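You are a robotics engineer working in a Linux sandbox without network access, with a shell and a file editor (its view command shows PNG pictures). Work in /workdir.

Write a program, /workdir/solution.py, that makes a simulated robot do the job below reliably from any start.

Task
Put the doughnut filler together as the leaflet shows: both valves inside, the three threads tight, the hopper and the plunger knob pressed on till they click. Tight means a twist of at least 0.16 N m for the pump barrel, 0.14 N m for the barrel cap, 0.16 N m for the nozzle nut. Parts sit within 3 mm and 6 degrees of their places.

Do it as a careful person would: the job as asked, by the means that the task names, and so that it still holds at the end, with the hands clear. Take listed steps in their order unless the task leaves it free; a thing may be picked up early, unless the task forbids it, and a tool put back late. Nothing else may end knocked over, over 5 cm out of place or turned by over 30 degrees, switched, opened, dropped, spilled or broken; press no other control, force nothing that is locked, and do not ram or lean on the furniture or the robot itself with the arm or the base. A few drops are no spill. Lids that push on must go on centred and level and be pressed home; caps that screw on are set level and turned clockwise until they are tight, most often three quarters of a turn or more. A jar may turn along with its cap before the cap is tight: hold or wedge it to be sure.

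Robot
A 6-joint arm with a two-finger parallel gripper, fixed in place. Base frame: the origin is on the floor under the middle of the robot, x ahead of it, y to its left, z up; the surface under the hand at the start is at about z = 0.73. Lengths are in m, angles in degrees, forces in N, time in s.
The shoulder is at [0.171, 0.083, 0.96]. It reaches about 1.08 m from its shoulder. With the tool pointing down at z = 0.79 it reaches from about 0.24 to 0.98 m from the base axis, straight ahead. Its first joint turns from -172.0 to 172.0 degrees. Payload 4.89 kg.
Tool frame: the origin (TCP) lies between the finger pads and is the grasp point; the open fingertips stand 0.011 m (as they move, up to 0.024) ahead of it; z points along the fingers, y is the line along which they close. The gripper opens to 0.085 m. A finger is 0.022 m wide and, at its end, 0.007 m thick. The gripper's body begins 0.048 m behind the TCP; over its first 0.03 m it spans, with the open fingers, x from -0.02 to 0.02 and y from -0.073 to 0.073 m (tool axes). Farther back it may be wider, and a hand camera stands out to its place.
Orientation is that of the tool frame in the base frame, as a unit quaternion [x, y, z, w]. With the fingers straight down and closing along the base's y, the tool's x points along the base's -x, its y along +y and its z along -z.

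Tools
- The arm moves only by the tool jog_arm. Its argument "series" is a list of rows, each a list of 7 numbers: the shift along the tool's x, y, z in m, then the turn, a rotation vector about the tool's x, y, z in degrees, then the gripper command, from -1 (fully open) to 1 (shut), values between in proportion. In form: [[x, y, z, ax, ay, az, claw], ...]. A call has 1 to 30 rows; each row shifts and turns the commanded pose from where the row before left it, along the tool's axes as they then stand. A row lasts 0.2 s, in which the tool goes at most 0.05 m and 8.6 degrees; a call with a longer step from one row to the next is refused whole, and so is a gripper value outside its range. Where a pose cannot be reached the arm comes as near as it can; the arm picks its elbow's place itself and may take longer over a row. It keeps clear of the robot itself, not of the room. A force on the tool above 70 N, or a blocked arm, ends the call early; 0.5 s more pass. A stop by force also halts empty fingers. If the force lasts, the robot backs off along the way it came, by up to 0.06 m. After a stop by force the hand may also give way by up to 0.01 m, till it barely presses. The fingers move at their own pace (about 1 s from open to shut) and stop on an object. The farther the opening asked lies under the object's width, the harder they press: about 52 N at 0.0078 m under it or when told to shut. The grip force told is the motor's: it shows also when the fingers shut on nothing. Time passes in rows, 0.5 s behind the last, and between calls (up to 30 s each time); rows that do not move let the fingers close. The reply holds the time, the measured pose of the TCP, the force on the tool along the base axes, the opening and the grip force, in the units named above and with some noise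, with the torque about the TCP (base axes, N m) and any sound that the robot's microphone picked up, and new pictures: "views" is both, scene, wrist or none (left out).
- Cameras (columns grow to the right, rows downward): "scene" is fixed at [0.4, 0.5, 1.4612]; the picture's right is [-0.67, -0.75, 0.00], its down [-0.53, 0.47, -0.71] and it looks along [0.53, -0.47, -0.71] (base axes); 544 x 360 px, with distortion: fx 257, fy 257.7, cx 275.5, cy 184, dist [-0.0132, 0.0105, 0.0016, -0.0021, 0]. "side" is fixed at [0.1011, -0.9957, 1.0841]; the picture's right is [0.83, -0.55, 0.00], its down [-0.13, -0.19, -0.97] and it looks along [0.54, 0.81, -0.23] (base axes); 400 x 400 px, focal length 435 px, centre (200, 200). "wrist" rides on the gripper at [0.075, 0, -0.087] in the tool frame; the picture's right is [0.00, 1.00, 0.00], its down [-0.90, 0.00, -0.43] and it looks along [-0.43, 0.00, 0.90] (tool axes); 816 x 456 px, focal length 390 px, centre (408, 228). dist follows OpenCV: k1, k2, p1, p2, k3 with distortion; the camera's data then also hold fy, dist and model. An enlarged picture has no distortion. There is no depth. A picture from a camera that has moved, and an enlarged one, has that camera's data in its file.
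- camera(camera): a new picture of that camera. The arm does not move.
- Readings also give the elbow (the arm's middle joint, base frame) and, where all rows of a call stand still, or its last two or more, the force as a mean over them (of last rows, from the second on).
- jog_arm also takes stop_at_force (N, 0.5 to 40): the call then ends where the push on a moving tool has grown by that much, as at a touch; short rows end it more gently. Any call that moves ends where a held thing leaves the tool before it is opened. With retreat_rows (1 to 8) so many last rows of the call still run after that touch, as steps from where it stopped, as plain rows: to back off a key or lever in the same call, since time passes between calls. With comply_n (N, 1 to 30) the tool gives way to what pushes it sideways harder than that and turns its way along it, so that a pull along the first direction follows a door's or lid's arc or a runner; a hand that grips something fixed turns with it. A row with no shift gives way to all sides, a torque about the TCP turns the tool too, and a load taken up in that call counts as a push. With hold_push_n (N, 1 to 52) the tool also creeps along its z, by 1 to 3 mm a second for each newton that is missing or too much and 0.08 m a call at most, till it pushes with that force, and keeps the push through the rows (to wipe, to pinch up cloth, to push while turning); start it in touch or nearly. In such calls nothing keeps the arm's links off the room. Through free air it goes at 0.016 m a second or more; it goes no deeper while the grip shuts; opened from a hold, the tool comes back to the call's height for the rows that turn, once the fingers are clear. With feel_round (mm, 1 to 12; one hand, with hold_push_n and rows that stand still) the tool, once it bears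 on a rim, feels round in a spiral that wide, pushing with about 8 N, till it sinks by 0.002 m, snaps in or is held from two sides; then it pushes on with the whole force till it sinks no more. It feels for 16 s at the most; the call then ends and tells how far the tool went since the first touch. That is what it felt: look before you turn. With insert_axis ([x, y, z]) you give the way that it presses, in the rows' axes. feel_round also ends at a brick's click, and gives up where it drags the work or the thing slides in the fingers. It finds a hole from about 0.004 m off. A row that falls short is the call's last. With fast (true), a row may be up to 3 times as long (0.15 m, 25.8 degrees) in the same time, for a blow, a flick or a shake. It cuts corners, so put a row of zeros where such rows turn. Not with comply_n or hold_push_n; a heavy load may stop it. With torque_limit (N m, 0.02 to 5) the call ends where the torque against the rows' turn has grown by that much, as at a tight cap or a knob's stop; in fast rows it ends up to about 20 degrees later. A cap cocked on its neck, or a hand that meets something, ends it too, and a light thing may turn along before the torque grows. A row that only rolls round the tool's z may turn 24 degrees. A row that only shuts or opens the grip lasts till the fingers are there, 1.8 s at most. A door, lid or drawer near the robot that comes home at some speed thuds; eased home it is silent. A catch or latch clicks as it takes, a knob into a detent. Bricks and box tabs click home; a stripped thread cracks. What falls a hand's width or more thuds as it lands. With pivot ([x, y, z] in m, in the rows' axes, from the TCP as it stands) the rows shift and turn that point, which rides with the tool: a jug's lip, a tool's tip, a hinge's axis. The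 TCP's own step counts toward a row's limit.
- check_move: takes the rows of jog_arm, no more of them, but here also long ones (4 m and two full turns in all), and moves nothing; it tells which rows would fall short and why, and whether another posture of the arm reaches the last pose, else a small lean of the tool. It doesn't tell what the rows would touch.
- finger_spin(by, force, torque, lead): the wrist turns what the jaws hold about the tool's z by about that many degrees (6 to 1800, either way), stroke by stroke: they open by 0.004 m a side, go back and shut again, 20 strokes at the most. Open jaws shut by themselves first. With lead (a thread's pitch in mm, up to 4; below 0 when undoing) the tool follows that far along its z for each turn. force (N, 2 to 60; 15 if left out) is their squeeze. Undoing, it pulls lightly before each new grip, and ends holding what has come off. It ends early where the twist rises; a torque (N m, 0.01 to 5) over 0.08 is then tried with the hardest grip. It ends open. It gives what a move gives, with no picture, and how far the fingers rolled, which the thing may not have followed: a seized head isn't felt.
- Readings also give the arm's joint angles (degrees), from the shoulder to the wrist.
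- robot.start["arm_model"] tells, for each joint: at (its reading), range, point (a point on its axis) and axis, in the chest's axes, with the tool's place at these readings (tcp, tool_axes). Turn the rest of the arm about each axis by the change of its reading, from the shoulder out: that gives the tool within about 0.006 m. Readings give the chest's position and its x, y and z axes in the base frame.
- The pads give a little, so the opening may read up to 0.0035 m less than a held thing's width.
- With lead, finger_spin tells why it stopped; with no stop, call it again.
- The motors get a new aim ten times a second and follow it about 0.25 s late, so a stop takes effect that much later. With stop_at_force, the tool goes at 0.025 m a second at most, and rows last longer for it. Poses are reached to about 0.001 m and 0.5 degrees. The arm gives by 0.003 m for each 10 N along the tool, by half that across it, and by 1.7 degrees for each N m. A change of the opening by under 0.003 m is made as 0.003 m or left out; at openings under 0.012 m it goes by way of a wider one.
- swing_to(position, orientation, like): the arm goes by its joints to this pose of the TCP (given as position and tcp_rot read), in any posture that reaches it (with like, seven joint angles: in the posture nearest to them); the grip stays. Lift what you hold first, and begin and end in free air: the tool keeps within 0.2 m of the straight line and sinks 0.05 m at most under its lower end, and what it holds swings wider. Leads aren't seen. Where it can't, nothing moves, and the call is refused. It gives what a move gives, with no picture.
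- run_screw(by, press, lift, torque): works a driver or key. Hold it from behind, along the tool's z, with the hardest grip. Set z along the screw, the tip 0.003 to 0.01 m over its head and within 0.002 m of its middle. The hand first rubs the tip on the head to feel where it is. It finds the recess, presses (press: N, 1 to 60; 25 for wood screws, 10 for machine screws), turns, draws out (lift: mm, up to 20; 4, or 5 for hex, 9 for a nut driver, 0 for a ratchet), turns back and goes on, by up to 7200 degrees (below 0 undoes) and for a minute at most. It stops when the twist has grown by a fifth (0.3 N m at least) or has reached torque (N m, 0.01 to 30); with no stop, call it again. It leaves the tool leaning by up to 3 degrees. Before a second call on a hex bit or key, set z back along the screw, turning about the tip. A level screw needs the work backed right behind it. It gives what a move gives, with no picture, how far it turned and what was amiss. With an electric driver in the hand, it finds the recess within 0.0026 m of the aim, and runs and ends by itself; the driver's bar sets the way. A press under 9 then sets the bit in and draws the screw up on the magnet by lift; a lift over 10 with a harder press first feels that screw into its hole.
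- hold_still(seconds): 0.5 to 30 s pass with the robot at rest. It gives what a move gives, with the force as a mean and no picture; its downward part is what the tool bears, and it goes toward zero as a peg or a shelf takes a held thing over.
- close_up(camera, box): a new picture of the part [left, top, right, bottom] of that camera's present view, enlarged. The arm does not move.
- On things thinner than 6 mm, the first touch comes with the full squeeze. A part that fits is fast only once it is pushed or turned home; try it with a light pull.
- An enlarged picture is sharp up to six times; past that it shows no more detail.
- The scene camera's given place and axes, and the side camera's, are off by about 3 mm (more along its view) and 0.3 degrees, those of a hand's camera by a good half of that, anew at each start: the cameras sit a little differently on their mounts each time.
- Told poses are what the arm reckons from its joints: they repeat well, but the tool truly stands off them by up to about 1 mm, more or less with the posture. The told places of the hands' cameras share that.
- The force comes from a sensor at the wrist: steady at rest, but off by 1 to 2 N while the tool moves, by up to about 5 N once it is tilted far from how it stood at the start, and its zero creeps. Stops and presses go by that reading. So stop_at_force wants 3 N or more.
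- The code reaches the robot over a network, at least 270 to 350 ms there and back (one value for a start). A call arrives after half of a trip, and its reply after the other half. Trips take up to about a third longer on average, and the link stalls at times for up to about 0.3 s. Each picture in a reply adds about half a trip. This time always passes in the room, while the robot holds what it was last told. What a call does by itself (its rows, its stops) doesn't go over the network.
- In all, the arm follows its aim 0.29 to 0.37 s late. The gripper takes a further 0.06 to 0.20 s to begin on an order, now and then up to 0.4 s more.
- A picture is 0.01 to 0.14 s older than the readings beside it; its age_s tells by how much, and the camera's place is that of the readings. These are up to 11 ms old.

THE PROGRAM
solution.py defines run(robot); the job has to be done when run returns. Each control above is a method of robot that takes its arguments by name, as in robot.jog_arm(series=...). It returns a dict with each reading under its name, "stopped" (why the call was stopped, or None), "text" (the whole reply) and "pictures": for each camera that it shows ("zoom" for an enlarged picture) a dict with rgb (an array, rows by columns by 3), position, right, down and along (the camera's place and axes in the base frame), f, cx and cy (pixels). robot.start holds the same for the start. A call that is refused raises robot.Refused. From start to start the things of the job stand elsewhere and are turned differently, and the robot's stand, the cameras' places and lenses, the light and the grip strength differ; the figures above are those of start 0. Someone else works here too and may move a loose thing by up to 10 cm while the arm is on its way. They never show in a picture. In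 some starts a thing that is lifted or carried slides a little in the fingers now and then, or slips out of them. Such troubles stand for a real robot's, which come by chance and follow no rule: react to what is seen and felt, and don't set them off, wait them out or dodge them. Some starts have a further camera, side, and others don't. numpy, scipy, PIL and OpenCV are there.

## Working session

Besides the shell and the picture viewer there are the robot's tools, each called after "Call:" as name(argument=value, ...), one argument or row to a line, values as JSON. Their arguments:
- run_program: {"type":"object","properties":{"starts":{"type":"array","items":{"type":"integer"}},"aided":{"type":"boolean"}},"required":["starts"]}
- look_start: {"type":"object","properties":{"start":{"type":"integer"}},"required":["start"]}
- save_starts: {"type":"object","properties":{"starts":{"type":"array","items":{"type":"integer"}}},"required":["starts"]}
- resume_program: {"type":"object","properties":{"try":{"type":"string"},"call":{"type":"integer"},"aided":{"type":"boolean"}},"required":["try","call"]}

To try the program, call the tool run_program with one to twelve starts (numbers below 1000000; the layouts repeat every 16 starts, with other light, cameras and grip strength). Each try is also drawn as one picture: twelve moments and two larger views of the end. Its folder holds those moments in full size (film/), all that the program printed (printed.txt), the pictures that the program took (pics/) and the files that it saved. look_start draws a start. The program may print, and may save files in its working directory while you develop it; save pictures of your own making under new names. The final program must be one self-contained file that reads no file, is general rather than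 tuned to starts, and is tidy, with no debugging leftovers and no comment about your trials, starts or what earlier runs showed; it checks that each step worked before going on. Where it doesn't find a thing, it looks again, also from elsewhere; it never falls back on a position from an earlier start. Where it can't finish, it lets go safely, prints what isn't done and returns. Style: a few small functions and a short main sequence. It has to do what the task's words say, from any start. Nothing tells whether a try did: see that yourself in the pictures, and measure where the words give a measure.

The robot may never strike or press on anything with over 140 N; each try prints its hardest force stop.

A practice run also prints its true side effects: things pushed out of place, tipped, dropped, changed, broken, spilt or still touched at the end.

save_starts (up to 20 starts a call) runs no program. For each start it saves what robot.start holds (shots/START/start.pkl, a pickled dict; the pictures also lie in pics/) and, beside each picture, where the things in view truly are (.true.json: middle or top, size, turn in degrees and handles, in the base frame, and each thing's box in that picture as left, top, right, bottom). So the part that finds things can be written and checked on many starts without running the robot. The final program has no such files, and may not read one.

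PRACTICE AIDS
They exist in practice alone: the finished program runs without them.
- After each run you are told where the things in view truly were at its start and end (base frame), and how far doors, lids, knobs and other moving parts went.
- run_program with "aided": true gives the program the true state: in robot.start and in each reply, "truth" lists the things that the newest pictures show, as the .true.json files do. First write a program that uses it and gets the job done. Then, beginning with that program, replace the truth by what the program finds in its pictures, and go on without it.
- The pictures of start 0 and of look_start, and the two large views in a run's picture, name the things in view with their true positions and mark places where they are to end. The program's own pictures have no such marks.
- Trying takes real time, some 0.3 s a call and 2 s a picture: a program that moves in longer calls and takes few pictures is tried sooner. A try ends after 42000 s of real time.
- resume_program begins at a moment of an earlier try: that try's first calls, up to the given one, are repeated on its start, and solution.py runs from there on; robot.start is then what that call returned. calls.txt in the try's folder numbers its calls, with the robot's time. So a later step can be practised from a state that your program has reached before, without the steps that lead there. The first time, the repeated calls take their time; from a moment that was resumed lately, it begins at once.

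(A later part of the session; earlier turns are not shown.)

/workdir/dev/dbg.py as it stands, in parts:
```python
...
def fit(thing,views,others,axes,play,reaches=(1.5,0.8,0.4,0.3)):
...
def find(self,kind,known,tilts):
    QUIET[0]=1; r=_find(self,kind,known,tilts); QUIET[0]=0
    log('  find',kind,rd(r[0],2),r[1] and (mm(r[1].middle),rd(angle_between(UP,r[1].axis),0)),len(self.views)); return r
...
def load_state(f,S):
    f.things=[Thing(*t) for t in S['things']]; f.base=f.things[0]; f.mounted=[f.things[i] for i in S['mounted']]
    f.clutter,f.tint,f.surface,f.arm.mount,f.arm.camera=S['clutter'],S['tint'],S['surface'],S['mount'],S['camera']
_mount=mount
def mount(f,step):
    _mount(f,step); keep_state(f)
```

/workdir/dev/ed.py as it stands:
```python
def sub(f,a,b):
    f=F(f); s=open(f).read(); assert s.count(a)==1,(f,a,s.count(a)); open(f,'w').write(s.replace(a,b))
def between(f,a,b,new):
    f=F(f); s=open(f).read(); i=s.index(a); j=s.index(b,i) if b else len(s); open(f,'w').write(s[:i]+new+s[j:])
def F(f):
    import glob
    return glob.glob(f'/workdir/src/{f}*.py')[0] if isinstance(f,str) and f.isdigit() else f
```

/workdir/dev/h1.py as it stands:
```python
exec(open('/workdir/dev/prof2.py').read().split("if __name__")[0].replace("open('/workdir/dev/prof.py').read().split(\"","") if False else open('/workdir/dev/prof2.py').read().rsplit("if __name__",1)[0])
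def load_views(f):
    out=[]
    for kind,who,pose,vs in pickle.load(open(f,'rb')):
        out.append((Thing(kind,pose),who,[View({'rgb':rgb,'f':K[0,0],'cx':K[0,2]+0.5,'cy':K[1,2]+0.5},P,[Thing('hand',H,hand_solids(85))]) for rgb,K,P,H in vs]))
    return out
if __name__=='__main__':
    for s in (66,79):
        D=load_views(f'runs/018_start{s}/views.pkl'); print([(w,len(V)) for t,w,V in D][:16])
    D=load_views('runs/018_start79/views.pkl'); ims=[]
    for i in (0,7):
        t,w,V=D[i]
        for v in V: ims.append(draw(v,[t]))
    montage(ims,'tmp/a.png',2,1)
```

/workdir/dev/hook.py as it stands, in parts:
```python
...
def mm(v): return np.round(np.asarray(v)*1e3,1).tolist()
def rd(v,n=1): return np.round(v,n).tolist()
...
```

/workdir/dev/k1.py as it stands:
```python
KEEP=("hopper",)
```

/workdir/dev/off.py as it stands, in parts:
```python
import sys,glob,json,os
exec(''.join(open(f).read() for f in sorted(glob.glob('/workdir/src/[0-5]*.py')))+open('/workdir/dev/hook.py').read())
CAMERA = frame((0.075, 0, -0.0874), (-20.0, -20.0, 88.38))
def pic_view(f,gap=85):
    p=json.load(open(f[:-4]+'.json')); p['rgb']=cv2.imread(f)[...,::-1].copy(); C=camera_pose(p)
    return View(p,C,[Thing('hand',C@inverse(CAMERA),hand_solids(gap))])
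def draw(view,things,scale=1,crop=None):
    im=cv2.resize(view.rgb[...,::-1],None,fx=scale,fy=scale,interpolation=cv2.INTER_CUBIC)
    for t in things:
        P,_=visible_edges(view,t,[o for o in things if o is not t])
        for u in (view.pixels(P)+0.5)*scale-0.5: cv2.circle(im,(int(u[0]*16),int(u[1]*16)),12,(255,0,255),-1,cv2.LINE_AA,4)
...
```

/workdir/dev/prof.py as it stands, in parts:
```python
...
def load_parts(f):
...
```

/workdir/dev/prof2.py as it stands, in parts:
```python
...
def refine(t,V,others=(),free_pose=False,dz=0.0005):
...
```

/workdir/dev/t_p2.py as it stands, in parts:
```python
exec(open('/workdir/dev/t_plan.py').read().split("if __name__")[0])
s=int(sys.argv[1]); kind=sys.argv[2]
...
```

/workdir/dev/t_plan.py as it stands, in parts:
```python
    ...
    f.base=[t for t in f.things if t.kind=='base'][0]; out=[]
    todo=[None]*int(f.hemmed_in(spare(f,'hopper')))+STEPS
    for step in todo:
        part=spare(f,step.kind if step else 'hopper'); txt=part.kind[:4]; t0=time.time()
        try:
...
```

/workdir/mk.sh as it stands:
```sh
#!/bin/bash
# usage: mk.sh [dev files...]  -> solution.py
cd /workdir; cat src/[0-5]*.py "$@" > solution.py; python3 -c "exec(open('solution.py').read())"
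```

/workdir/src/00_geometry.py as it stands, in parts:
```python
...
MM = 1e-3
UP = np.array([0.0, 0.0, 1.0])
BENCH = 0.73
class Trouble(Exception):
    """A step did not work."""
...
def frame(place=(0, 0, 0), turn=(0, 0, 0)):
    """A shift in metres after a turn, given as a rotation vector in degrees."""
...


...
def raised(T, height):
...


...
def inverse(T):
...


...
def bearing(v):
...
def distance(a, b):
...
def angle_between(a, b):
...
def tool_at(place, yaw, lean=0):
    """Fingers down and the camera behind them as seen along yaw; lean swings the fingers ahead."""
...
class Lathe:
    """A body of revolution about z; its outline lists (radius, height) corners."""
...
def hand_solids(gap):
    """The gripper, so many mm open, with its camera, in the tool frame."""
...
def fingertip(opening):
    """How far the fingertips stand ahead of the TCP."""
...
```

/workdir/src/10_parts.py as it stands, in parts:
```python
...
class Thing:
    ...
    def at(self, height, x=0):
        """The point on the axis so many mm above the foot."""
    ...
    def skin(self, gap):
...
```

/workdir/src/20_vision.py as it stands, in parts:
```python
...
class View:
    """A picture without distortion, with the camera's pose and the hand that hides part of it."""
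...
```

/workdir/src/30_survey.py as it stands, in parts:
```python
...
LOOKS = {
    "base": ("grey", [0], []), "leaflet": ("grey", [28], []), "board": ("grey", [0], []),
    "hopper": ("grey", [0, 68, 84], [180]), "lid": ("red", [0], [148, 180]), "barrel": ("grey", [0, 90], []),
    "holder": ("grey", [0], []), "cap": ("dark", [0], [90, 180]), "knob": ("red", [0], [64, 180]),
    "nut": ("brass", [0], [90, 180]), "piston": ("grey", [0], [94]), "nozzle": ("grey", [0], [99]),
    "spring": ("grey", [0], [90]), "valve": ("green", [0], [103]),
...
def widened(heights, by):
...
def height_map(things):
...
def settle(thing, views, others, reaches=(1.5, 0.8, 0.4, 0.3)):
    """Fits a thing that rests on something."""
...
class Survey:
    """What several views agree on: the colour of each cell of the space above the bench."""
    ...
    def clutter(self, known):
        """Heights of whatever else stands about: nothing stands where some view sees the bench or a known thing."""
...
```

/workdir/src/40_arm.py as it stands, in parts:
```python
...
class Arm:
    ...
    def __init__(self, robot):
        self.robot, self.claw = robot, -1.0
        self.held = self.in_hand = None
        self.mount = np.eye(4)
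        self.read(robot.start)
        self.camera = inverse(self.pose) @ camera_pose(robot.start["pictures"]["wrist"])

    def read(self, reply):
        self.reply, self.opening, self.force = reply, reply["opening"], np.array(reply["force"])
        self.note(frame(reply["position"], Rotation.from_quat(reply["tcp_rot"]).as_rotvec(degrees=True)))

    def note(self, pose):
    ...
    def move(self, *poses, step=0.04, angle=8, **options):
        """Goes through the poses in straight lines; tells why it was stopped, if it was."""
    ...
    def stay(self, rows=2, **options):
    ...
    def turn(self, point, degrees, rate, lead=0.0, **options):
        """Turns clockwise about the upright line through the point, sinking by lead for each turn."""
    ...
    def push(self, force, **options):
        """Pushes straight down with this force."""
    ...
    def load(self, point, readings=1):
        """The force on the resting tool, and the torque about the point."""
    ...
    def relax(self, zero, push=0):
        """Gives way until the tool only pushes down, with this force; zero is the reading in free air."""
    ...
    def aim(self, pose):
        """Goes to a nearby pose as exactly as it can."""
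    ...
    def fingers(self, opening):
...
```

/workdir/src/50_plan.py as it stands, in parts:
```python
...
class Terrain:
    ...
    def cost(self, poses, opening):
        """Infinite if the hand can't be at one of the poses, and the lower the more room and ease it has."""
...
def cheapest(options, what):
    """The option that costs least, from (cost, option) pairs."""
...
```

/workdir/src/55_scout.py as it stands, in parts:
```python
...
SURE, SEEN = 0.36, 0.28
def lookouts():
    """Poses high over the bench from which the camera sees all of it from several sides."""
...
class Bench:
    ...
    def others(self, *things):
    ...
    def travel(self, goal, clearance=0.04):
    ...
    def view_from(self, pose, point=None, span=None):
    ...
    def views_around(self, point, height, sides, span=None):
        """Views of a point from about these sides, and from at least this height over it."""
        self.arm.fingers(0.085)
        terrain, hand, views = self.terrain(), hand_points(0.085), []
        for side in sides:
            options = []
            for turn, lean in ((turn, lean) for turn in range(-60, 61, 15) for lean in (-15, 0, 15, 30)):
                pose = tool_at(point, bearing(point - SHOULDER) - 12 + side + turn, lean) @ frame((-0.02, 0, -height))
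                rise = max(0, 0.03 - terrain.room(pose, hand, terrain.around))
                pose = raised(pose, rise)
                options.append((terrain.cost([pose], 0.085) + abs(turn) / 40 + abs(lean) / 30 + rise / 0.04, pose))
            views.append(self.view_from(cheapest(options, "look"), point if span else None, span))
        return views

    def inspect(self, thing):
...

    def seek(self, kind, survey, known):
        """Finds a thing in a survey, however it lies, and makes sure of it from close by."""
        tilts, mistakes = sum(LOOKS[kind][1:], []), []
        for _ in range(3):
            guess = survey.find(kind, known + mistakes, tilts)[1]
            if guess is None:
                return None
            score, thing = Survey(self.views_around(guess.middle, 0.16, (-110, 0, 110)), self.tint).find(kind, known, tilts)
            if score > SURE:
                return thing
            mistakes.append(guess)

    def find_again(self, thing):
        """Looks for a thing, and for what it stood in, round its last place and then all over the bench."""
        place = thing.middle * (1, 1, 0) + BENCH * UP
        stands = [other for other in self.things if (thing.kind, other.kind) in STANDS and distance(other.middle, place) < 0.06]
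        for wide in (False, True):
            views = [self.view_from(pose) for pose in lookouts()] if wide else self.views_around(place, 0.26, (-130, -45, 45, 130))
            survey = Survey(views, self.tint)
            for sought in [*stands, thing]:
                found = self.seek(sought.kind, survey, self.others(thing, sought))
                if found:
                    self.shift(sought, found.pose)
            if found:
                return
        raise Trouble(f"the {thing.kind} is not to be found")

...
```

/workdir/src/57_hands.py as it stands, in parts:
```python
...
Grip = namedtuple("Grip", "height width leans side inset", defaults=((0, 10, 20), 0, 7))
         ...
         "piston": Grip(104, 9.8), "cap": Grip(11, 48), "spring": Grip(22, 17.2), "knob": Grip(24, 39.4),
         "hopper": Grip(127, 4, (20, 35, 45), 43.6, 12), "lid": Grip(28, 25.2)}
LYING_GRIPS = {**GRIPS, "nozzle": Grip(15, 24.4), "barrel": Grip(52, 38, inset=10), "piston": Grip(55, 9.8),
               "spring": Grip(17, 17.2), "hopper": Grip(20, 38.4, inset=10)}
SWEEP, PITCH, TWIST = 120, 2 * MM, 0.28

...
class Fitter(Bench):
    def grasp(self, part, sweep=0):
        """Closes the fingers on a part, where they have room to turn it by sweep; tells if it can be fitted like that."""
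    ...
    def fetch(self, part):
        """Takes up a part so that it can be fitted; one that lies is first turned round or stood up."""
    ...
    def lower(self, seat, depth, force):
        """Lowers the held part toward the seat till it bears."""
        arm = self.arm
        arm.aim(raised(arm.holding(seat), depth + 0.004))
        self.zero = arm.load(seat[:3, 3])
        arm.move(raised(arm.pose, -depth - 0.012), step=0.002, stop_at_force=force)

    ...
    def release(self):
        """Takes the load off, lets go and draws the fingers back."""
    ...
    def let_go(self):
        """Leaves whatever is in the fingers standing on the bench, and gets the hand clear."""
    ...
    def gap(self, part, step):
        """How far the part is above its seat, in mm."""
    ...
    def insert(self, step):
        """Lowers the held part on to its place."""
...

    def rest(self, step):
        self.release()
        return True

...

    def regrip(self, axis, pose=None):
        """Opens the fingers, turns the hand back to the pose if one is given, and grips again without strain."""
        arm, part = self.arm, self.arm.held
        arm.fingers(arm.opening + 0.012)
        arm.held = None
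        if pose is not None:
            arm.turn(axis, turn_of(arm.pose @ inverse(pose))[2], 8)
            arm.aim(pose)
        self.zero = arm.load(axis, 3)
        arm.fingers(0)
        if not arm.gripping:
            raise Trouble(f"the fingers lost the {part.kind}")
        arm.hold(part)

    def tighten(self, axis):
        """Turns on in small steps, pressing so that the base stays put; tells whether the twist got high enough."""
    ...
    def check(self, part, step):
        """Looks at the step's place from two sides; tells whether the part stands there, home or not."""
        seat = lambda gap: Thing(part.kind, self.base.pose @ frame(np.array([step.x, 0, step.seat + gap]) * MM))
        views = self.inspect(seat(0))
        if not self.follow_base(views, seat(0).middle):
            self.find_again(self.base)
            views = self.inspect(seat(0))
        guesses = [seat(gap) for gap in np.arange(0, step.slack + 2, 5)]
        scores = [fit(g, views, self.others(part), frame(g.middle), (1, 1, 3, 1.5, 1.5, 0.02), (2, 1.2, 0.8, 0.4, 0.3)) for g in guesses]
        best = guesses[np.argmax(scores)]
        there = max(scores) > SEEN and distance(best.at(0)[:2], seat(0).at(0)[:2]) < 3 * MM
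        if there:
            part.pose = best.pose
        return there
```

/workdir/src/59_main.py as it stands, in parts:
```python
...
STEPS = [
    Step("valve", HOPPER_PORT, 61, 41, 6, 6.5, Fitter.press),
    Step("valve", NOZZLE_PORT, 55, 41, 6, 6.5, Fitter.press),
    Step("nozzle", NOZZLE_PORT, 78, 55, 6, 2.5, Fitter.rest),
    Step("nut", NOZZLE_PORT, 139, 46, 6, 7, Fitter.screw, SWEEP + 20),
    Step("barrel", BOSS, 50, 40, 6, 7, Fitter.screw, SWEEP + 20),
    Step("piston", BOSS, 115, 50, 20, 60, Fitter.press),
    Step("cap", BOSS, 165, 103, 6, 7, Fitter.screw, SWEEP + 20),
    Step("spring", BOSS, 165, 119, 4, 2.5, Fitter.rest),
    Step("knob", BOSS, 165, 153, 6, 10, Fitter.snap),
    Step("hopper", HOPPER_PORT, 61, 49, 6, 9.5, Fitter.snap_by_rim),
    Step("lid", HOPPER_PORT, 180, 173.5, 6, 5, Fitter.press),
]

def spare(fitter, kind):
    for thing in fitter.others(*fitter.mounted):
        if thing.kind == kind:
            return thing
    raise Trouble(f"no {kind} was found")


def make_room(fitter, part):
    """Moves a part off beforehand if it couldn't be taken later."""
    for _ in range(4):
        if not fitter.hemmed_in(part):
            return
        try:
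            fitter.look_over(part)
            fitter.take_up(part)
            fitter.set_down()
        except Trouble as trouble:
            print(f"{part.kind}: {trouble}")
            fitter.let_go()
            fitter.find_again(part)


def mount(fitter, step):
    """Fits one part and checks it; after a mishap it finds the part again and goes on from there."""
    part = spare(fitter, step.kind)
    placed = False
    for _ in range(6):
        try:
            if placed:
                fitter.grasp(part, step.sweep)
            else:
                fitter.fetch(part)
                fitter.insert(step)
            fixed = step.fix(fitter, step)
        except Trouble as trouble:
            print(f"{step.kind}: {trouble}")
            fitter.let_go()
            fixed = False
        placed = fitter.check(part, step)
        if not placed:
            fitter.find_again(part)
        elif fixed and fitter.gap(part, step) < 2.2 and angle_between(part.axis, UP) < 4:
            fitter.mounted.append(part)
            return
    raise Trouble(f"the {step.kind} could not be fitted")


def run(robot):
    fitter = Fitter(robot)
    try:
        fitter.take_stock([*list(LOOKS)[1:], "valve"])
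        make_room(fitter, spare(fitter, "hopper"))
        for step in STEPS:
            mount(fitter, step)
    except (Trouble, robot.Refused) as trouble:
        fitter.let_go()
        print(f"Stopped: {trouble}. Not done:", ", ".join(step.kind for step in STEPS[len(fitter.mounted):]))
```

View /workdir/tmp/a.png

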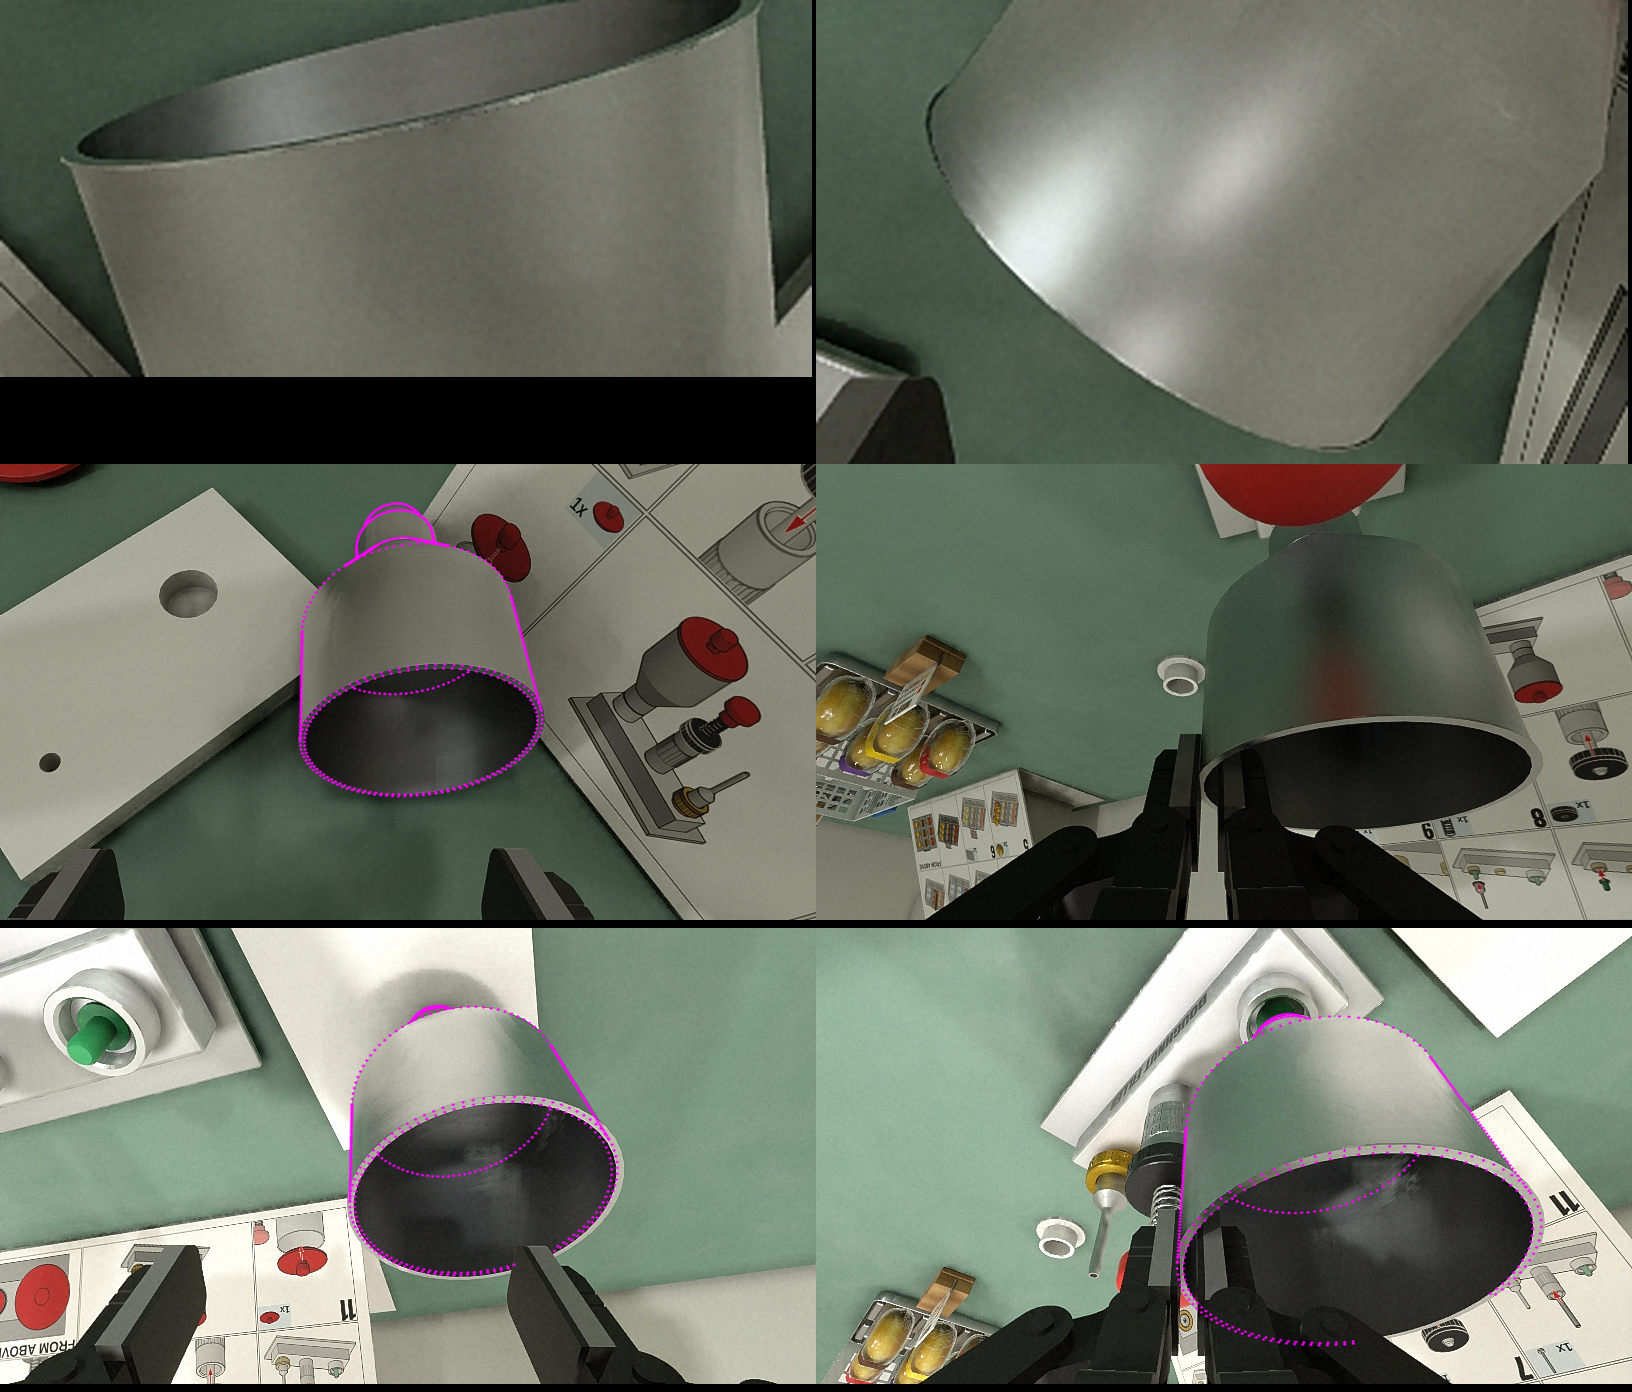

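```bash
cd /workdir && cat > dev/h3.py <<'E'
exec(open('/workdir/dev/h1.py').read().rsplit("if __name__",1)[0])
O=[(11.8, 0), (15, 0), (15, 11.5), (19.2, 11.5), (19.2, 32), (46, 72), (46, 129.5),(47,131), (44.3, 131), (44.3, 72),(17.6, 33), (11.8, 33)]
for s,idx in ((79,[0,1,7]),(66,[0,6])):
    D=load_views(f'runs/018_start{s}/views.pkl')
    for i in idx:
        t,w,V=D[i]; t.solids=[Lathe(O)]
        sc=fit(t,V,[],frame(t.middle),(2,2,2,2,2,2),(2,1.2,0.8,0.4,0.3)); print(s,w,rd(sc,2),mm(t.middle),rd(angle_between(UP,t.axis)),mm(t.at(0)[2]-BENCH))
        refine(t,V,free_pose=True,dz=0)
        print('   ->',rd(fit(t,V,[],frame(t.middle),(2,2,2,2,2,2),(0.4,0.3)),2),mm(t.at(0)[2]-BENCH))
E
python3 dev/h3.py
```

```text
79 look_over 0.44 [609.8, 487.4, 778.2] 80.7 37.6
"hopper": [Lathe([(11.8, 0), (14.7, 0), (14.7, 11.6), (20.7, 11.6), (20.7, 32.5), (46.9, 71.3), (46.9, 130.3), (46.8, 131), (44.7, 131), (44.7, 72), (17.6, 33), (11.8, 33)])],  shifts 0.1
   -> 0.67 35.0
79 grasp 0.62 [609.9, 485.3, 778.3] 80.4 37.4
"hopper": [Lathe([(11.8, 0), (15, 0), (15, 11.3), (19.3, 11.3), (19.3, 32.3), (46.2, 72.1), (46.2, 130.2), (46.9, 131), (44.6, 131), (44.6, 72.1), (17.6, 33), (11.8, 33)])],  shifts 0.0
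   -> 0.67 36.9
79 check 0.49 [621.7, 255.8, 847.2] 0.6 51.7
"hopper": [Lathe([(11.9, 0), (15, 0), (15, 11.5), (19.2, 11.5), (19.2, 32), (46, 72), (46, 129.5), (47.8, 131), (45.3, 131), (45.3, 72), (18.5, 33.4), (11.7, 33.4)])],  shifts 0.1
   -> 0.75 49.9
66 grasp 0.75 [645.9, -5.6, 804.4] 0.2 8.9
"hopper": [Lathe([(11.8, 0), (14.8, 0), (14.8, 11.4), (19.4, 11.4), (19.4, 32), (46.1, 72.1), (46.1, 129.7), (46.8, 131), (44.5, 131), (44.5, 72), (17.6, 33), (11.8, 33)])],  shifts 0.0
   -> 0.79 8.8
66 check 0.5 [579.3, -151.3, 847.6] 0.9 52.1
"hopper": [Lathe([(12, 0), (15, 0), (15, 11.5), (19.2, 11.5), (19.2, 32), (45.8, 72), (45.8, 129.5), (48, 131), (45.6, 131), (45.6, 72.2), (18.5, 33.5), (11.8, 33.5)])],  shifts 0.1
   -> 0.72 49.7
```

```bash
cd /workdir && python3 -c "
import json
for s in (2,3,7):
  T=json.load(open(f'shots/{s}/pics/000_scene.true.json'))
  print([(x['centre'],x['size'],x['foot_top_z']) for x in T['things'] if x['name']=='hopper'])
"; cat > dev/h3.py <<'E'
exec(open('/workdir/dev/h1.py').read().rsplit("if __name__",1)[0])
O=np.array([(11.8, 0), (15, 0), (15, 11.5), (20, 11.5), (20, 32), (46.7, 71.7), (46.7, 129.5),(47.5,131), (45.1, 131), (45.1, 72),(18.3, 33.3), (11.8, 33.3)])
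A=load_views(f'runs/018_start79/views.pkl'); B=load_views(f'runs/018_start66/views.pkl')
P=load_parts('runs/012_start5/parts.pkl'); print(list(P), len(P['hopper'][1]) if 'hopper' in P else 0)
I=[(A[0][0],A[0][2]+A[1][2],None),(A[7][0],A[7][2],50.5),(B[0][0],B[0][2],6.5),(B[6][0],B[6][2],50.5)]
if 'hopper' in P: I.append((*P['hopper'],None))
for it in range(4):
    VV=[]
    for t,V,z in I:
        t.solids=[Lathe(O)]
        if z: t.pose[2,3]=BENCH+z*MM
        sc=fit(t,V,[],frame(t.middle),(2,2,0.001 if z else 2,2,2,2),(2,1.2,0.8,0.4,0.3)); print(rd(sc,2),mm(t.middle),rd(angle_between(UP,t.axis)),mm(t.skin(0.003)[:,2].min()-BENCH),end=' | ')
        for v in V:
            G=frame((0.5,0,1))@inverse(t.pose); w=View({'rgb':v.rgb,'f':v.lens[0,0],'cx':v.lens[0,2]+.5,'cy':v.lens[1,2]+.5},G@v.pose,[Thing('hand',G@v.hand[0].pose,hand_solids(85))]); VV.append(w)
    print(); t=Thing('hopper',frame((0.5,0,1)),[Lathe(O)]); refine(t,VV,dz=0); O=t.solids[0].outline/MM
E
python3 dev/h3.py
```

```text
[([0.648, -0.006, 0.802], [0.094, 0.092, 0.131], [0.737, 0.868])]
[([0.636, 0.154, 0.802], [0.094, 0.092, 0.131], [0.737, 0.868])]
[([0.672, 0.38, 0.802], [0.094, 0.092, 0.131], [0.737, 0.868])]
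['valve', 'nozzle', 'nut', 'cap', 'knob', 'lid', 'spring', 'piston'] 0
0.51 [610.0, 487.3, 775.3] 80.7 0.3 | 0.7 [621.7, 256.0, 846.0] 0.1 50.5 | 0.66 [647.8, -5.4, 802.0] 0.2 6.4 | 0.65 [579.3, -151.6, 846.0] 0.1 50.5 | 
"hopper": [Lathe([(11.9, 0), (14.5, 0), (14.5, 11.8), (20.7, 11.8), (20.7, 32.6), (46.8, 71.6), (46.8, 130.6), (47.6, 131), (45.3, 131), (45.3, 72.1), (18.5, 33.3), (11.7, 33.3)])],  shifts 0.2
0.63 [610.1, 487.4, 775.0] 80.7 -0.2 | 0.73 [621.7, 256.1, 846.0] 0.1 50.5 | 0.72 [648.3, -5.4, 802.0] 0.2 6.5 | 0.69 [579.3, -151.7, 846.0] 0.1 50.5 | 
"hopper": [Lathe([(11.9, 0), (14.5, 0), (14.5, 11.8), (20.9, 11.8), (20.9, 32.7), (47, 71.5), (47, 131.8), (47.7, 131), (45.3, 131), (45.3, 72.3), (18.5, 33.2), (11.7, 33.2)])],  shifts 0.2
0.62 [610.3, 487.0, 774.7] 80.6 -0.7 | 0.7 [621.7, 256.1, 846.4] 0.1 50.5 | 0.7 [648.4, -5.4, 802.4] 0.2 6.4 | 0.66 [579.4, -151.7, 846.4] 0.1 50.5 | 
"hopper": [Lathe([(11.9, 0), (14.8, 0), (14.8, 11.8), (21, 11.8), (21, 32.8), (47, 71.3), (47, 131.8), (47.7, 130.9), (45.3, 130.9), (45.3, 72.4), (18.5, 33.1), (11.7, 33.1)])],  shifts 0.1
0.63 [610.3, 487.0, 774.6] 80.6 -0.9 | 0.71 [621.7, 256.1, 846.4] 0.1 50.5 | 0.7 [648.5, -5.4, 802.4] 0.2 6.4 | 0.67 [579.4, -151.7, 846.4] 0.1 50.5 | 
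"hopper": [Lathe([(11.9, 0), (14.9, 0), (14.9, 11.8), (21, 11.8), (21, 32.7), (47, 71.2), (47, 131.8), (47.8, 130.8), (45.4, 130.8), (45.4, 72.5), (18.5, 33.1), (11.7, 33.1)])],  shifts 0.1
```

```bash
cd /workdir && for s in 79 75 66 69; do echo == $s; grep -E "turn 0.7|tighten|CHECK (nut|barrel|cap)" runs/018_start$s/log.txt | awk '/turn 0.7/{gsub(/\]/,"",$NF); printf "%s ",$NF} /tighten/{printf "=%s ",$2} /CHECK/{print $2,$4}' | head -5; done; grep -E "    turn|torque grew" runs/018_start79/log.txt | sed -n 1,34p | cut -c1-120; grep -c . runs/018_start79/calls.txt
```

```text
== 79
0.26 0.28 0.31 =True nut 0.6
0.23 0.25 0.24 0.25 0.26 0.25 0.27 0.3 0.27 0.29 0.28 0.3 =True barrel -0.2
0.19 0.23 0.24 0.26 0.26 0.26 0.26 0.25 0.24 0.25 0.25 0.26 0.22 0.22 0.25 0.31 0.32 0.31 =True cap 2.6
0.23 0.27 0.31 =True cap 2.2
== 75
0.2 0.21 0.23 0.25 0.25 0.26 0.26 0.28 0.28 0.26 0.26 0.31 0.29 =True nut 1.5
0.22 0.23 0.24 0.25 0.25 0.25 0.26 0.28 0.29 0.29 =True barrel -0.1
0.22 0.26 0.26 0.25 0.25 0.27 0.28 0.26 0.28 0.27 0.25 0.31 =True cap 2.5
0.25 0.25 0.31 =True cap 2.8
0.15 0.27 0.26 0.32 0.31 =True cap 2.8
== 66
0.23 0.27 0.27 0.28 0.29 0.26 0.27 0.24 0.31 0.29 0.31 =True nut 0.3
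0.25 0.26 0.28 0.29 0.29 0.27 0.32 =True barrel -0.7
0.24 0.25 0.23 0.23 0.24 0.23 0.25 0.25 0.25 0.23 0.3 =True cap 1.9
== 69
0.2 0.24 0.16 0.23 0.24 0.23 0.29 0.27 0.26 0.25 0.27 0.29 0.29 =True nut 1.4
0.24 0.26 0.25 0.27 0.27 0.27 0.29 0.3 0.31 =True barrel 0.4
cap -102.9
0.18 0.24 0.25 0.24 0.24 0.23 0.24 0.24 0.25 0.24 0.25 0.24 0.3 =True cap 2.3
0.23 0.24 0.25 0.29 0.31 0.31 0.29 0.2 0.26 0.28 0.26 0.25 0.29 0.28 0.59 =True cap 2.5
    turn 30.0 yaw 130.3 z76.1 F[-2.3, 0.2, 4.0] T[-0.17, -0.2, 0.1]
    turn 30.0 yaw 100.6 z75.8 F[2.0, 0.3, 2.6] T[-0.01, 0.24, 0.01]
    turn 30.0 yaw 70.6 z75.6 F[-1.3, -1.5, 4.8] T[0.06, 0.03, -0.07]
    turn 30.0 yaw 40.5 z75.6 F[1.4, 1.3, 5.3] T[-0.22, 0.33, -0.08]
    turn 30.0 yaw 129.8 z76.0 F[-1.2, -0.6, 3.0] T[0.02, -0.05, 0.02]
    turn 30.0 yaw 99.9 z75.7 F[-3.8, -4.0, 3.7] T[0.07, -0.26, -0.02]
    turn 30.0 yaw 69.8 z75.6 F[1.1, 1.4, 3.3] T[-0.04, -0.01, -0.09]
    turn 30.0 yaw 39.8 z75.4 F[-0.4, -0.5, 1.3] T[-0.09, 0.01, -0.06]
    turn 30.0 yaw 130.1 z74.8 F[-5.3, 0.7, 4.3] T[-0.09, -0.37, 0.04]
    turn 30.0 yaw 100.4 z74.8 F[-0.5, -1.6, 2.9] T[0.02, -0.05, -0.05]
    turn 30.0 yaw 70.1 z74.6 F[-0.3, -0.6, 4.2] T[-0.09, -0.05, -0.04]
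    turn 30.0 yaw 40.4 z74.5 F[-2.6, -3.0, 1.9] T[-0.07, -0.08, -0.05]
    turn 30.0 yaw 130.1 z75.1 F[-2.5, -0.6, 2.3] T[0.01, -0.08, 0.03]
    turn 30.0 yaw 100.2 z74.8 F[2.8, -1.7, 2.2] T[0.02, 0.08, -0.03]
    turn 30.0 yaw 70.0 z74.8 F[-1.6, -0.2, 4.4] T[-0.14, -0.12, -0.03]
    turn 30.0 yaw 40.1 z74.5 F[-0.2, -0.9, 4.1] T[0.03, 0.13, -0.02]
    turn 30.0 yaw 130.4 z73.8 F[-1.2, -0.1, 2.4] T[-0.11, -0.03, 0.04]
    turn 30.0 yaw 100.3 z73.7 F[-0.4, -1.2, 3.6] T[-0.14, 0.0, -0.03]
    turn 30.0 yaw 70.4 z73.5 F[1.4, -0.2, 1.3] T[-0.16, 0.25, -0.12]
    turn 30.0 yaw 40.8 z73.3 F[-3.0, -2.4, 4.0] T[-0.08, 0.06, -0.08]
    turn 30.0 yaw 130.3 z74.1 F[-2.1, 0.0, 2.8] T[-0.07, -0.09, 0.09]
    turn 30.0 yaw 100.1 z73.8 F[-1.0, -1.8, 4.1] T[0.05, -0.13, -0.03]
    turn 30.0 yaw 70.2 z73.7 F[-0.4, -0.2, 3.7] T[-0.07, 0.06, -0.04]
    ~ t665 z73.5 F[-1.4, 0.7, 1.8] w40.5/48 stopped in row 8: the torque grew by the amount asked; the commanded pose is
    turn 30.0 yaw 48.6 z73.5 F[-0.2, 0.5, 2.4] T[-0.06, 0.04, -0.35]
    turn 0.7 yaw 48.7 z73.5 F[0.5, -1.0, 9.2] T[-0.2, 0.25, 0.26]
    turn 0.7 yaw 48.2 z73.5 F[-0.2, -1.3, 8.6] T[-0.06, 0.06, 0.28]
    turn 0.7 yaw 47.7 z73.5 F[-0.4, -1.1, 8.4] T[-0.12, 0.02, 0.31]
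    turn 30.0 yaw 140.1 z123.5 F[2.0, -2.5, 3.8] T[0.17, 0.2, 0.02]
    turn 30.0 yaw 109.9 z123.4 F[0.0, -0.6, 4.0] T[0.05, 0.02, -0.0]
    turn 30.0 yaw 80.1 z123.2 F[0.4, 0.2, 1.4] T[-0.05, 0.03, -0.0]
    turn 30.0 yaw 50.0 z123.0 F[-3.3, -2.6, 4.7] T[0.26, -0.31, 0.03]
    turn 30.0 yaw 139.9 z122.6 F[-3.2, -2.9, 5.6] T[0.32, -0.16, 0.04]
    turn 30.0 yaw 110.2 z122.4 F[-2.2, 1.9, 3.2] T[-0.1, -0.1, 0.04]
1282
```

```bash
cd /workdir && python3 -c "
exec(open('dev/off.py').read())
for s in (66,69,75,79):
    print(s,[rd(bearing(pickle.load(open(f,'rb'))['things'][0][1][:3,0])) for f in sorted(glob.glob(f'runs/018_start{s}/state*.pkl'))])
"; grep -E "    turn|torque grew" runs/018_start79/log.txt | sed -n 48,58p | cut -c1-120; grep -E "    turn|torque grew" runs/018_start66/log.txt | grep -B4 -A2 "torque grew" | cut -c1-100
```

```text
66 [-89.9, -90.0, -89.9, -89.9, -90.0, -90.1, -90.1, -90.2, -90.0, -90.0]
69 [-90.1, -90.1, -90.0, -90.2, -90.0, -90.0, -90.0]
75 [-85.9, -86.0, -86.0, -85.9, -85.9, -86.2, -86.1]
79 [-151.9, -151.9, -151.9, -152.0, -152.4, -152.3, -152.4, -152.5, -152.3, -152.4]
    turn 30.0 yaw 50.0 z120.9 F[0.4, -0.2, 0.1] T[0.04, 0.09, 0.0]
    turn 30.0 yaw 139.9 z120.8 F[-0.9, 0.2, 2.9] T[-0.07, -0.07, 0.04]
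    turn 30.0 yaw 110.1 z120.7 F[-0.7, -0.3, 2.7] T[0.05, -0.02, 0.05]
    turn 30.0 yaw 80.0 z120.5 F[-4.4, -1.7, 3.5] T[0.04, -0.51, 0.05]
    ~ t1127 z120.4 F[0.0, 0.2, 1.1] w38.1/49 stopped in row 8: the torque grew by the amount asked; the commanded pose i
    turn 30.0 yaw 60.5 z120.4 F[0.1, -0.2, 0.9] T[0.03, 0.02, -0.23]
    turn 0.7 yaw 60.8 z120.5 F[-0.1, 1.6, 9.2] T[-0.17, 0.08, 0.23]
    turn 0.7 yaw 59.9 z120.5 F[0.4, 2.0, 9.7] T[-0.24, 0.17, 0.25]
    turn 0.7 yaw 59.3 z120.5 F[0.0, 1.9, 9.4] T[-0.23, 0.08, 0.24]
    turn 0.7 yaw 58.7 z120.4 F[1.9, 0.0, 9.0] T[-0.11, 0.17, 0.25]
    turn 0.7 yaw 57.8 z120.4 F[1.9, 0.6, 8.9] T[-0.18, 0.17, 0.26]
    turn 30.0 yaw -0.0 z76.6 F[0.2, 0.9, 3.4] T[-0.51, -0.19, 0.01]
    turn 30.0 yaw 90.0 z77.2 F[-0.9, 1.3, 4.4] T[-0.14, -0.15, 0.03]
    turn 30.0 yaw 60.0 z77.1 F[-1.2, 2.3, 4.8] T[-0.31, -0.32, 0.04]
    turn 30.0 yaw 30.4 z77.0 F[0.9, -0.4, 2.3] T[-0.4, -0.27, -0.0]
    ~ t715 z76.7 F[-2.2, 1.0, 1.4] w41.5/48 stopped in row 6: the torque grew by the amount asked; t
    turn 30.0 yaw 13.7 z76.7 F[-1.3, 2.8, 2.4] T[-0.53, -0.26, -0.26]
    turn 0.7 yaw 14.1 z76.8 F[1.1, -0.4, 7.0] T[0.02, 0.1, 0.23]
--
    turn 30.0 yaw 0.0 z120.9 F[-3.8, 2.7, 4.0] T[-0.1, -0.56, 0.04]
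    turn 30.0 yaw 90.2 z120.9 F[-0.3, 0.1, 2.7] T[0.01, -0.07, 0.05]
    turn 30.0 yaw 60.1 z120.6 F[-0.5, 0.6, 2.8] T[-0.09, -0.11, 0.06]
    turn 30.0 yaw 30.3 z120.5 F[-3.2, 2.9, 3.4] T[-0.25, -0.27, 0.05]
    ~ t1205 z120.5 F[-1.1, -0.1, 0.7] w38.1/48 stopped in row 7: the torque grew by the amount asked
    turn 30.0 yaw 10.9 z120.5 F[-0.4, 0.5, 0.2] T[-0.11, -0.09, -0.23]
    turn 0.7 yaw 11.4 z120.5 F[0.2, -1.0, 9.1] T[0.17, 0.09, 0.25]
--
    turn 30.0 yaw -0.2 z132.9 F[-0.7, -0.1, 3.6] T[-0.0, -0.37, 0.05]
    turn 30.0 yaw 89.3 z133.0 F[-0.2, 0.5, 3.0] T[-0.02, 0.02, 0.02]
    turn 30.0 yaw 59.5 z132.9 F[-0.3, 0.5, 2.8] T[-0.02, -0.01, 0.01]
    turn 30.0 yaw 29.3 z132.7 F[-0.2, 0.1, 2.6] T[0.04, 0.04, 0.02]
    ~ t1622 z132.6 F[-1.6, 0.1, 0.5] w47.6/48 stopped in row 8: the torque grew by the amount asked;
    turn 30.0 yaw 8.9 z132.6 F[-0.5, 0.6, 0.4] T[-0.08, -0.06, -0.26]
    turn 0.7 yaw 9.4 z132.8 F[-0.5, -0.8, 9.6] T[0.06, -0.12, 0.24]
```

```bash
cd /workdir && grep -l crack runs/018_*/log.txt; cat > /tmp/e.py <<'E'
exec(open('/workdir/dev/ed.py').read())
between('10','    "hopper": [Lathe(','    "lid"','''    "hopper": [Lathe([(11.8, 0), (15, 0), (15, 11.7), (21, 11.7), (21, 32.7), (47, 71.4), (47, 130.2), (47.7, 131), (45.3, 131),
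                      (45.3, 72.4), (18.5, 33.1), (11.8, 33.1)])],
''')
# arm: remember the click
sub('40','''        self.held = self.in_hand = None
''','''        self.held = self.in_hand = None
        self.clicked = False
''')
sub('40','''        self.note(frame(reply["position"]''','''        sounds = reply["text"].partition("heard:")[2].partition("\\n")[0]
        self.clicked = "snap" in sounds or "click" in sounds or self.clicked and "pop" not in sounds
        self.note(frame(reply["position"]''')
# looking
sub('55','for turn in range(-60, 61, 15) for lean in (-15, 0, 15, 30)):','for turn in range(-120, 121, 15) for lean in (-15, 0, 15, 30, 45)):')
between('55','    def seek(','    def find_again','''    def confirm(self, thing, known):
        """Fits a thing to views from close by; tells whether it is really there."""
        return settle(thing, self.inspect(thing), known, (4, 2.5, 1.5, 0.8, 0.4)) > SURE

    def seek(self, kind, survey, known):
        """Finds a thing in a survey, however it lies, and makes sure of it from close by."""
        tilts, mistakes = sum(LOOKS[kind][1:], []), []
        for _ in range(3):
            guess = survey.find(kind, known + mistakes, tilts)[1]
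            with suppress(Trouble):
                if guess is None or self.confirm(guess, known):
                    return guess
                score, thing = Survey(self.views_around(guess.middle, 0.16, (-110, 0, 110)), self.tint).find(kind, known, tilts)
                if score > SEEN / 2 and self.confirm(thing, known):
                    return thing
            mistakes.append(guess)

    def spare(self, kind):
        """A thing of this kind that is not mounted yet; if none is known, it looks over the bench again."""
        thing = next((thing for thing in self.others(*self.mounted) if thing.kind == kind), None)
        if thing is None:
            thing = self.seek(kind, Survey([self.view_from(pose) for pose in lookouts()], self.tint), self.things)
            if thing is None:
                raise Trouble(f"no {kind} is to be found")
            self.things.append(thing)
            self.clutter[widened(height_map([thing]), 0.02) > 0] = 0
        return thing

''')
sub('57','Grip(127, 4, (20, 35, 45), 43.6, 12)','Grip(127, 5, (20, 35, 45), 44.5, 12)')
sub('57','Grip(20, 38.4, inset=10)','Grip(20, 42, inset=10)')
sub('57','2 * MM, 0.28','2 * MM, 0.25')
between('57','    def rest(self','    def regrip','''    def rest(self, part, step):
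        self.release()
        return True

    def press(self, part, step):
        """Presses the part down, harder and harder, until it is home and sinks no more."""
        if not self.arm.held:
            self.grasp(part)
        for force in (15, 25, 38):
            before = self.gap(part, step)
            self.arm.push(force)
            if before - 0.6 < self.gap(part, step) < 0.8:
                break
        return self.rest(part, step)

    def press_till_click(self):
        for force in (20, 35, 52):
            if not self.arm.clicked:
                self.arm.push(force)

    def snap(self, part, step):
        if not self.arm.held:
            self.grasp(part)
        self.press_till_click()
        self.release()
        return self.arm.clicked

    def snap_by_rim(self, part, step):
        """Lets go of the hopper and presses on its rim with both fingertips."""
        arm, terrain = self.arm, self.terrain(part)
        if arm.held:
            self.release()
            arm.clicked &= self.gap(part, step) < 1
        rim = lambda yaw: tool_at(part.at(131) + UP * (fingertip(0.084) + 0.006), yaw)
        arm.fingers(0.084)
        goal = cheapest(((terrain.cost([rim(yaw)], 0.084), rim(yaw)) for yaw in range(0, 360, 10)), "press the hopper")
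        self.travel(goal)
        arm.aim(goal)
        arm.move(raised(goal, -0.02), step=0.002, stop_at_force=5)
        self.press_till_click()
        arm.aim(raised(goal, 0.04))
        return arm.clicked

    def screw(self, part, step):
        """Turns the part clockwise, stroke by stroke; tells whether it got tight."""
        if not self.arm.held:
            self.grasp(part, step.sweep)
        arm, axis, start, tight = self.arm, part.at(0), self.arm.pose, False
        for _ in range(12):
            for _ in range(SWEEP // 30):
                arm.relax(self.zero, 4)
                if stopped := arm.turn(axis, 30, 3, PITCH, torque_limit=0.2):
                    break
            if tight := stopped and self.tighten(axis):
                break
            start = raised(start, np.clip(arm.pose[2, 3] - start[2, 3], -PITCH * SWEEP / 360, 0))
            self.regrip(axis, start)
        self.release()
        return tight

''')
sub('57','''            arm.clicked &= self.gap(part, step) < 1
''','')
sub('57','''        views = self.inspect(seat(0))
        if not self.follow_base''','''        if distance(part.at(0)[:2], seat(0).at(0)[:2]) > 0.03:
            return False
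        views = self.inspect(seat(0))
        if not self.follow_base''')
sub('57','there = max(scores) > SEEN and','there = max(scores) > SURE and')
sub('59','165, 103, 6, 7,','165, 105, 6, 6,')
sub('59','165, 119, 4,','165, 121, 4,')
sub('59','61, 49, 6, 9.5,','61, 50.5, 6, 7,')
sub('59','180, 173.5, 6, 5,','181.5, 175, 6, 5,')
between('59','def spare','def make_room','')
between('59','def mount','def run','''def mount(fitter, step):
    """Fits one part and checks it; after a mishap it finds the part again and goes on from there."""
    part, placed = fitter.spare(step.kind), False
    for _ in range(6):
        try:
            if not placed or step.fix is Fitter.rest:
                fitter.fetch(part)
                fitter.arm.clicked = False
                fitter.insert(step)
            fixed = step.fix(fitter, part, step)
        except Trouble as trouble:
            print(f"{step.kind}: {trouble}")
            fitter.let_go()
            fixed = False
        placed = fitter.check(part, step)
        if not placed:
            fitter.find_again(part)
        elif fixed and fitter.gap(part, step) < 2.2 and angle_between(part.axis, UP) < 4:
            fitter.mounted.append(part)
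            return
    raise Trouble(f"the {step.kind} could not be fitted")


''')
sub('59','spare(fitter, "hopper")','fitter.spare("hopper")')
sub('/workdir/dev/t_plan.py',"spare(f,'hopper')","f.spare('hopper')")
sub('/workdir/dev/t_plan.py',"spare(f,step.kind","f.spare(step.kind")
E
python3 /tmp/e.py && ./mk.sh dev/hook.py dev/dbg.py dev/k1.py && grep -h "heard" runs/018_start79/calls.txt | head -3; head -5 runs/018_start79/calls.txt | cut -c1-200; time python3 dev/t_plan.py 0 1 2 4 5 6 9 10 11 12 13 15
```

```text
1 6.9 s jog_arm
2 8.0 s jog_arm
3 8.3 s camera
4 12.3 s jog_arm
5 13.4 s jog_arm
0 nut L30/1.8>T0/0.1 | barr L40/2.3>T0/0.1(0.03) | cap L0/0.0>T0/1.7 | hopp L20/1.9>T0/0.0
1 nut L30/1.2>T0/0.1 | barr L40/1.6>T0/0.1(0.05) | hopp L35/2.9>T0/0.0
2 valv L10/0.8>T0/0.0 | nut L30/1.2>T0/0.1 | barr L110/5.6>T90/22.4(0.42) L40/1.6>T0/0.0(0.04) | hopp L20/0.8>T0/0.0
4 nut L30/1.8>T0/1.5 | barr L40/2.3>T0/0.3(0.06) | hopp L35/2.4>T0/0.0
5 hopp L75/4.8>T68/16.6(0.45) 14s | nut L30/1.2>T0/0.1 | barr L90/4.4>T90/22.6(0.09) L40/1.8>T0/0.2(0.04) | hopp L20/0.8>T0/0.0
6 nut L30/1.2>T0/0.5 | barr L90/4.4>T90/21.3(0.03) L40/1.6>T0/0.1(0.04) | pist L10/0.4>T0/0.0 | hopp L35/3.0>T0/0.0
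9 nut L30/1.2>T0/0.1 | barr L40/2.2>T0/0.0(0.04) | hopp L45/2.5>T0/0.0
10 nut L30/1.3>T0/0.1 | barr L90/4.4>T90/23.3(0.31) L40/1.8>T0/0.0(0.04) | cap L20/0.8>T0/0.2 | hopp L20/0.8>T0/0.0 | lid L10/0.9>T0/0.0
11 nut L30/1.2>T0/0.1 | barr L40/2.3>T0/0.0(0.05) | pist L10/0.4>T0/0.0 | hopp L75/4.8>T68/16.3(0.17) L20/1.0>T0/0.0 14s
12 nut L30/1.2>T0/0.1 | barr L55/2.4>T0/1.3(0.38) | hopp L20/1.4>T0/0.0
13 nut L30/1.4>T0/0.1 | barr L55/3.6>T0/1.4(0.26) | hopp L20/1.4>T0/0.0
15 nozz L10/0.4>T0/0.0 | nut L30/1.2>T0/0.1 | barr L55/2.4>T0/1.0(0.37) | spri L20/1.5>T0/0.0 | hopp L75/4.7>T68/16.8(0.38) L20/0.9>T0/0.0 13s
real	1m18.370s
user	1m18.280s
sys	0m0.272s
```

```bash
cd /workdir && cat > /tmp/e.py <<'E'
exec(open('/workdir/dev/ed.py').read())
sub('57','''        arm = self.arm
        if arm.held and arm.gripping:''','''        arm = self.arm
        arm.stay(6)
        if arm.held and arm.gripping:''')
E
python3 /tmp/e.py; cat > dev/resume.py <<'E'


def run(robot):
    S=pickle.load(open(STATE,'rb'))
    if 'pictures' not in robot.start or 'wrist' not in robot.start['pictures']:
        robot.start['pictures']=robot.camera(camera='wrist')['pictures']
    fitter=Fitter(robot); load_state(fitter,S)
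    try:
        if not fitter.mounted: make_room(fitter, fitter.spare("hopper"))
        for step in STEPS[len(fitter.mounted):UNTIL]:
            mount(fitter, step)
    except (Trouble, robot.Refused) as trouble:
        fitter.let_go()
        print(f"Stopped: {trouble}. Not done:", ", ".join(step.kind for step in STEPS[len(fitter.mounted):]))
E
echo 'KEEP=("lid",)' > dev/k1.py; ./mk.sh dev/hook.py dev/dbg.py dev/k1.py
```

```text
(no output)
```

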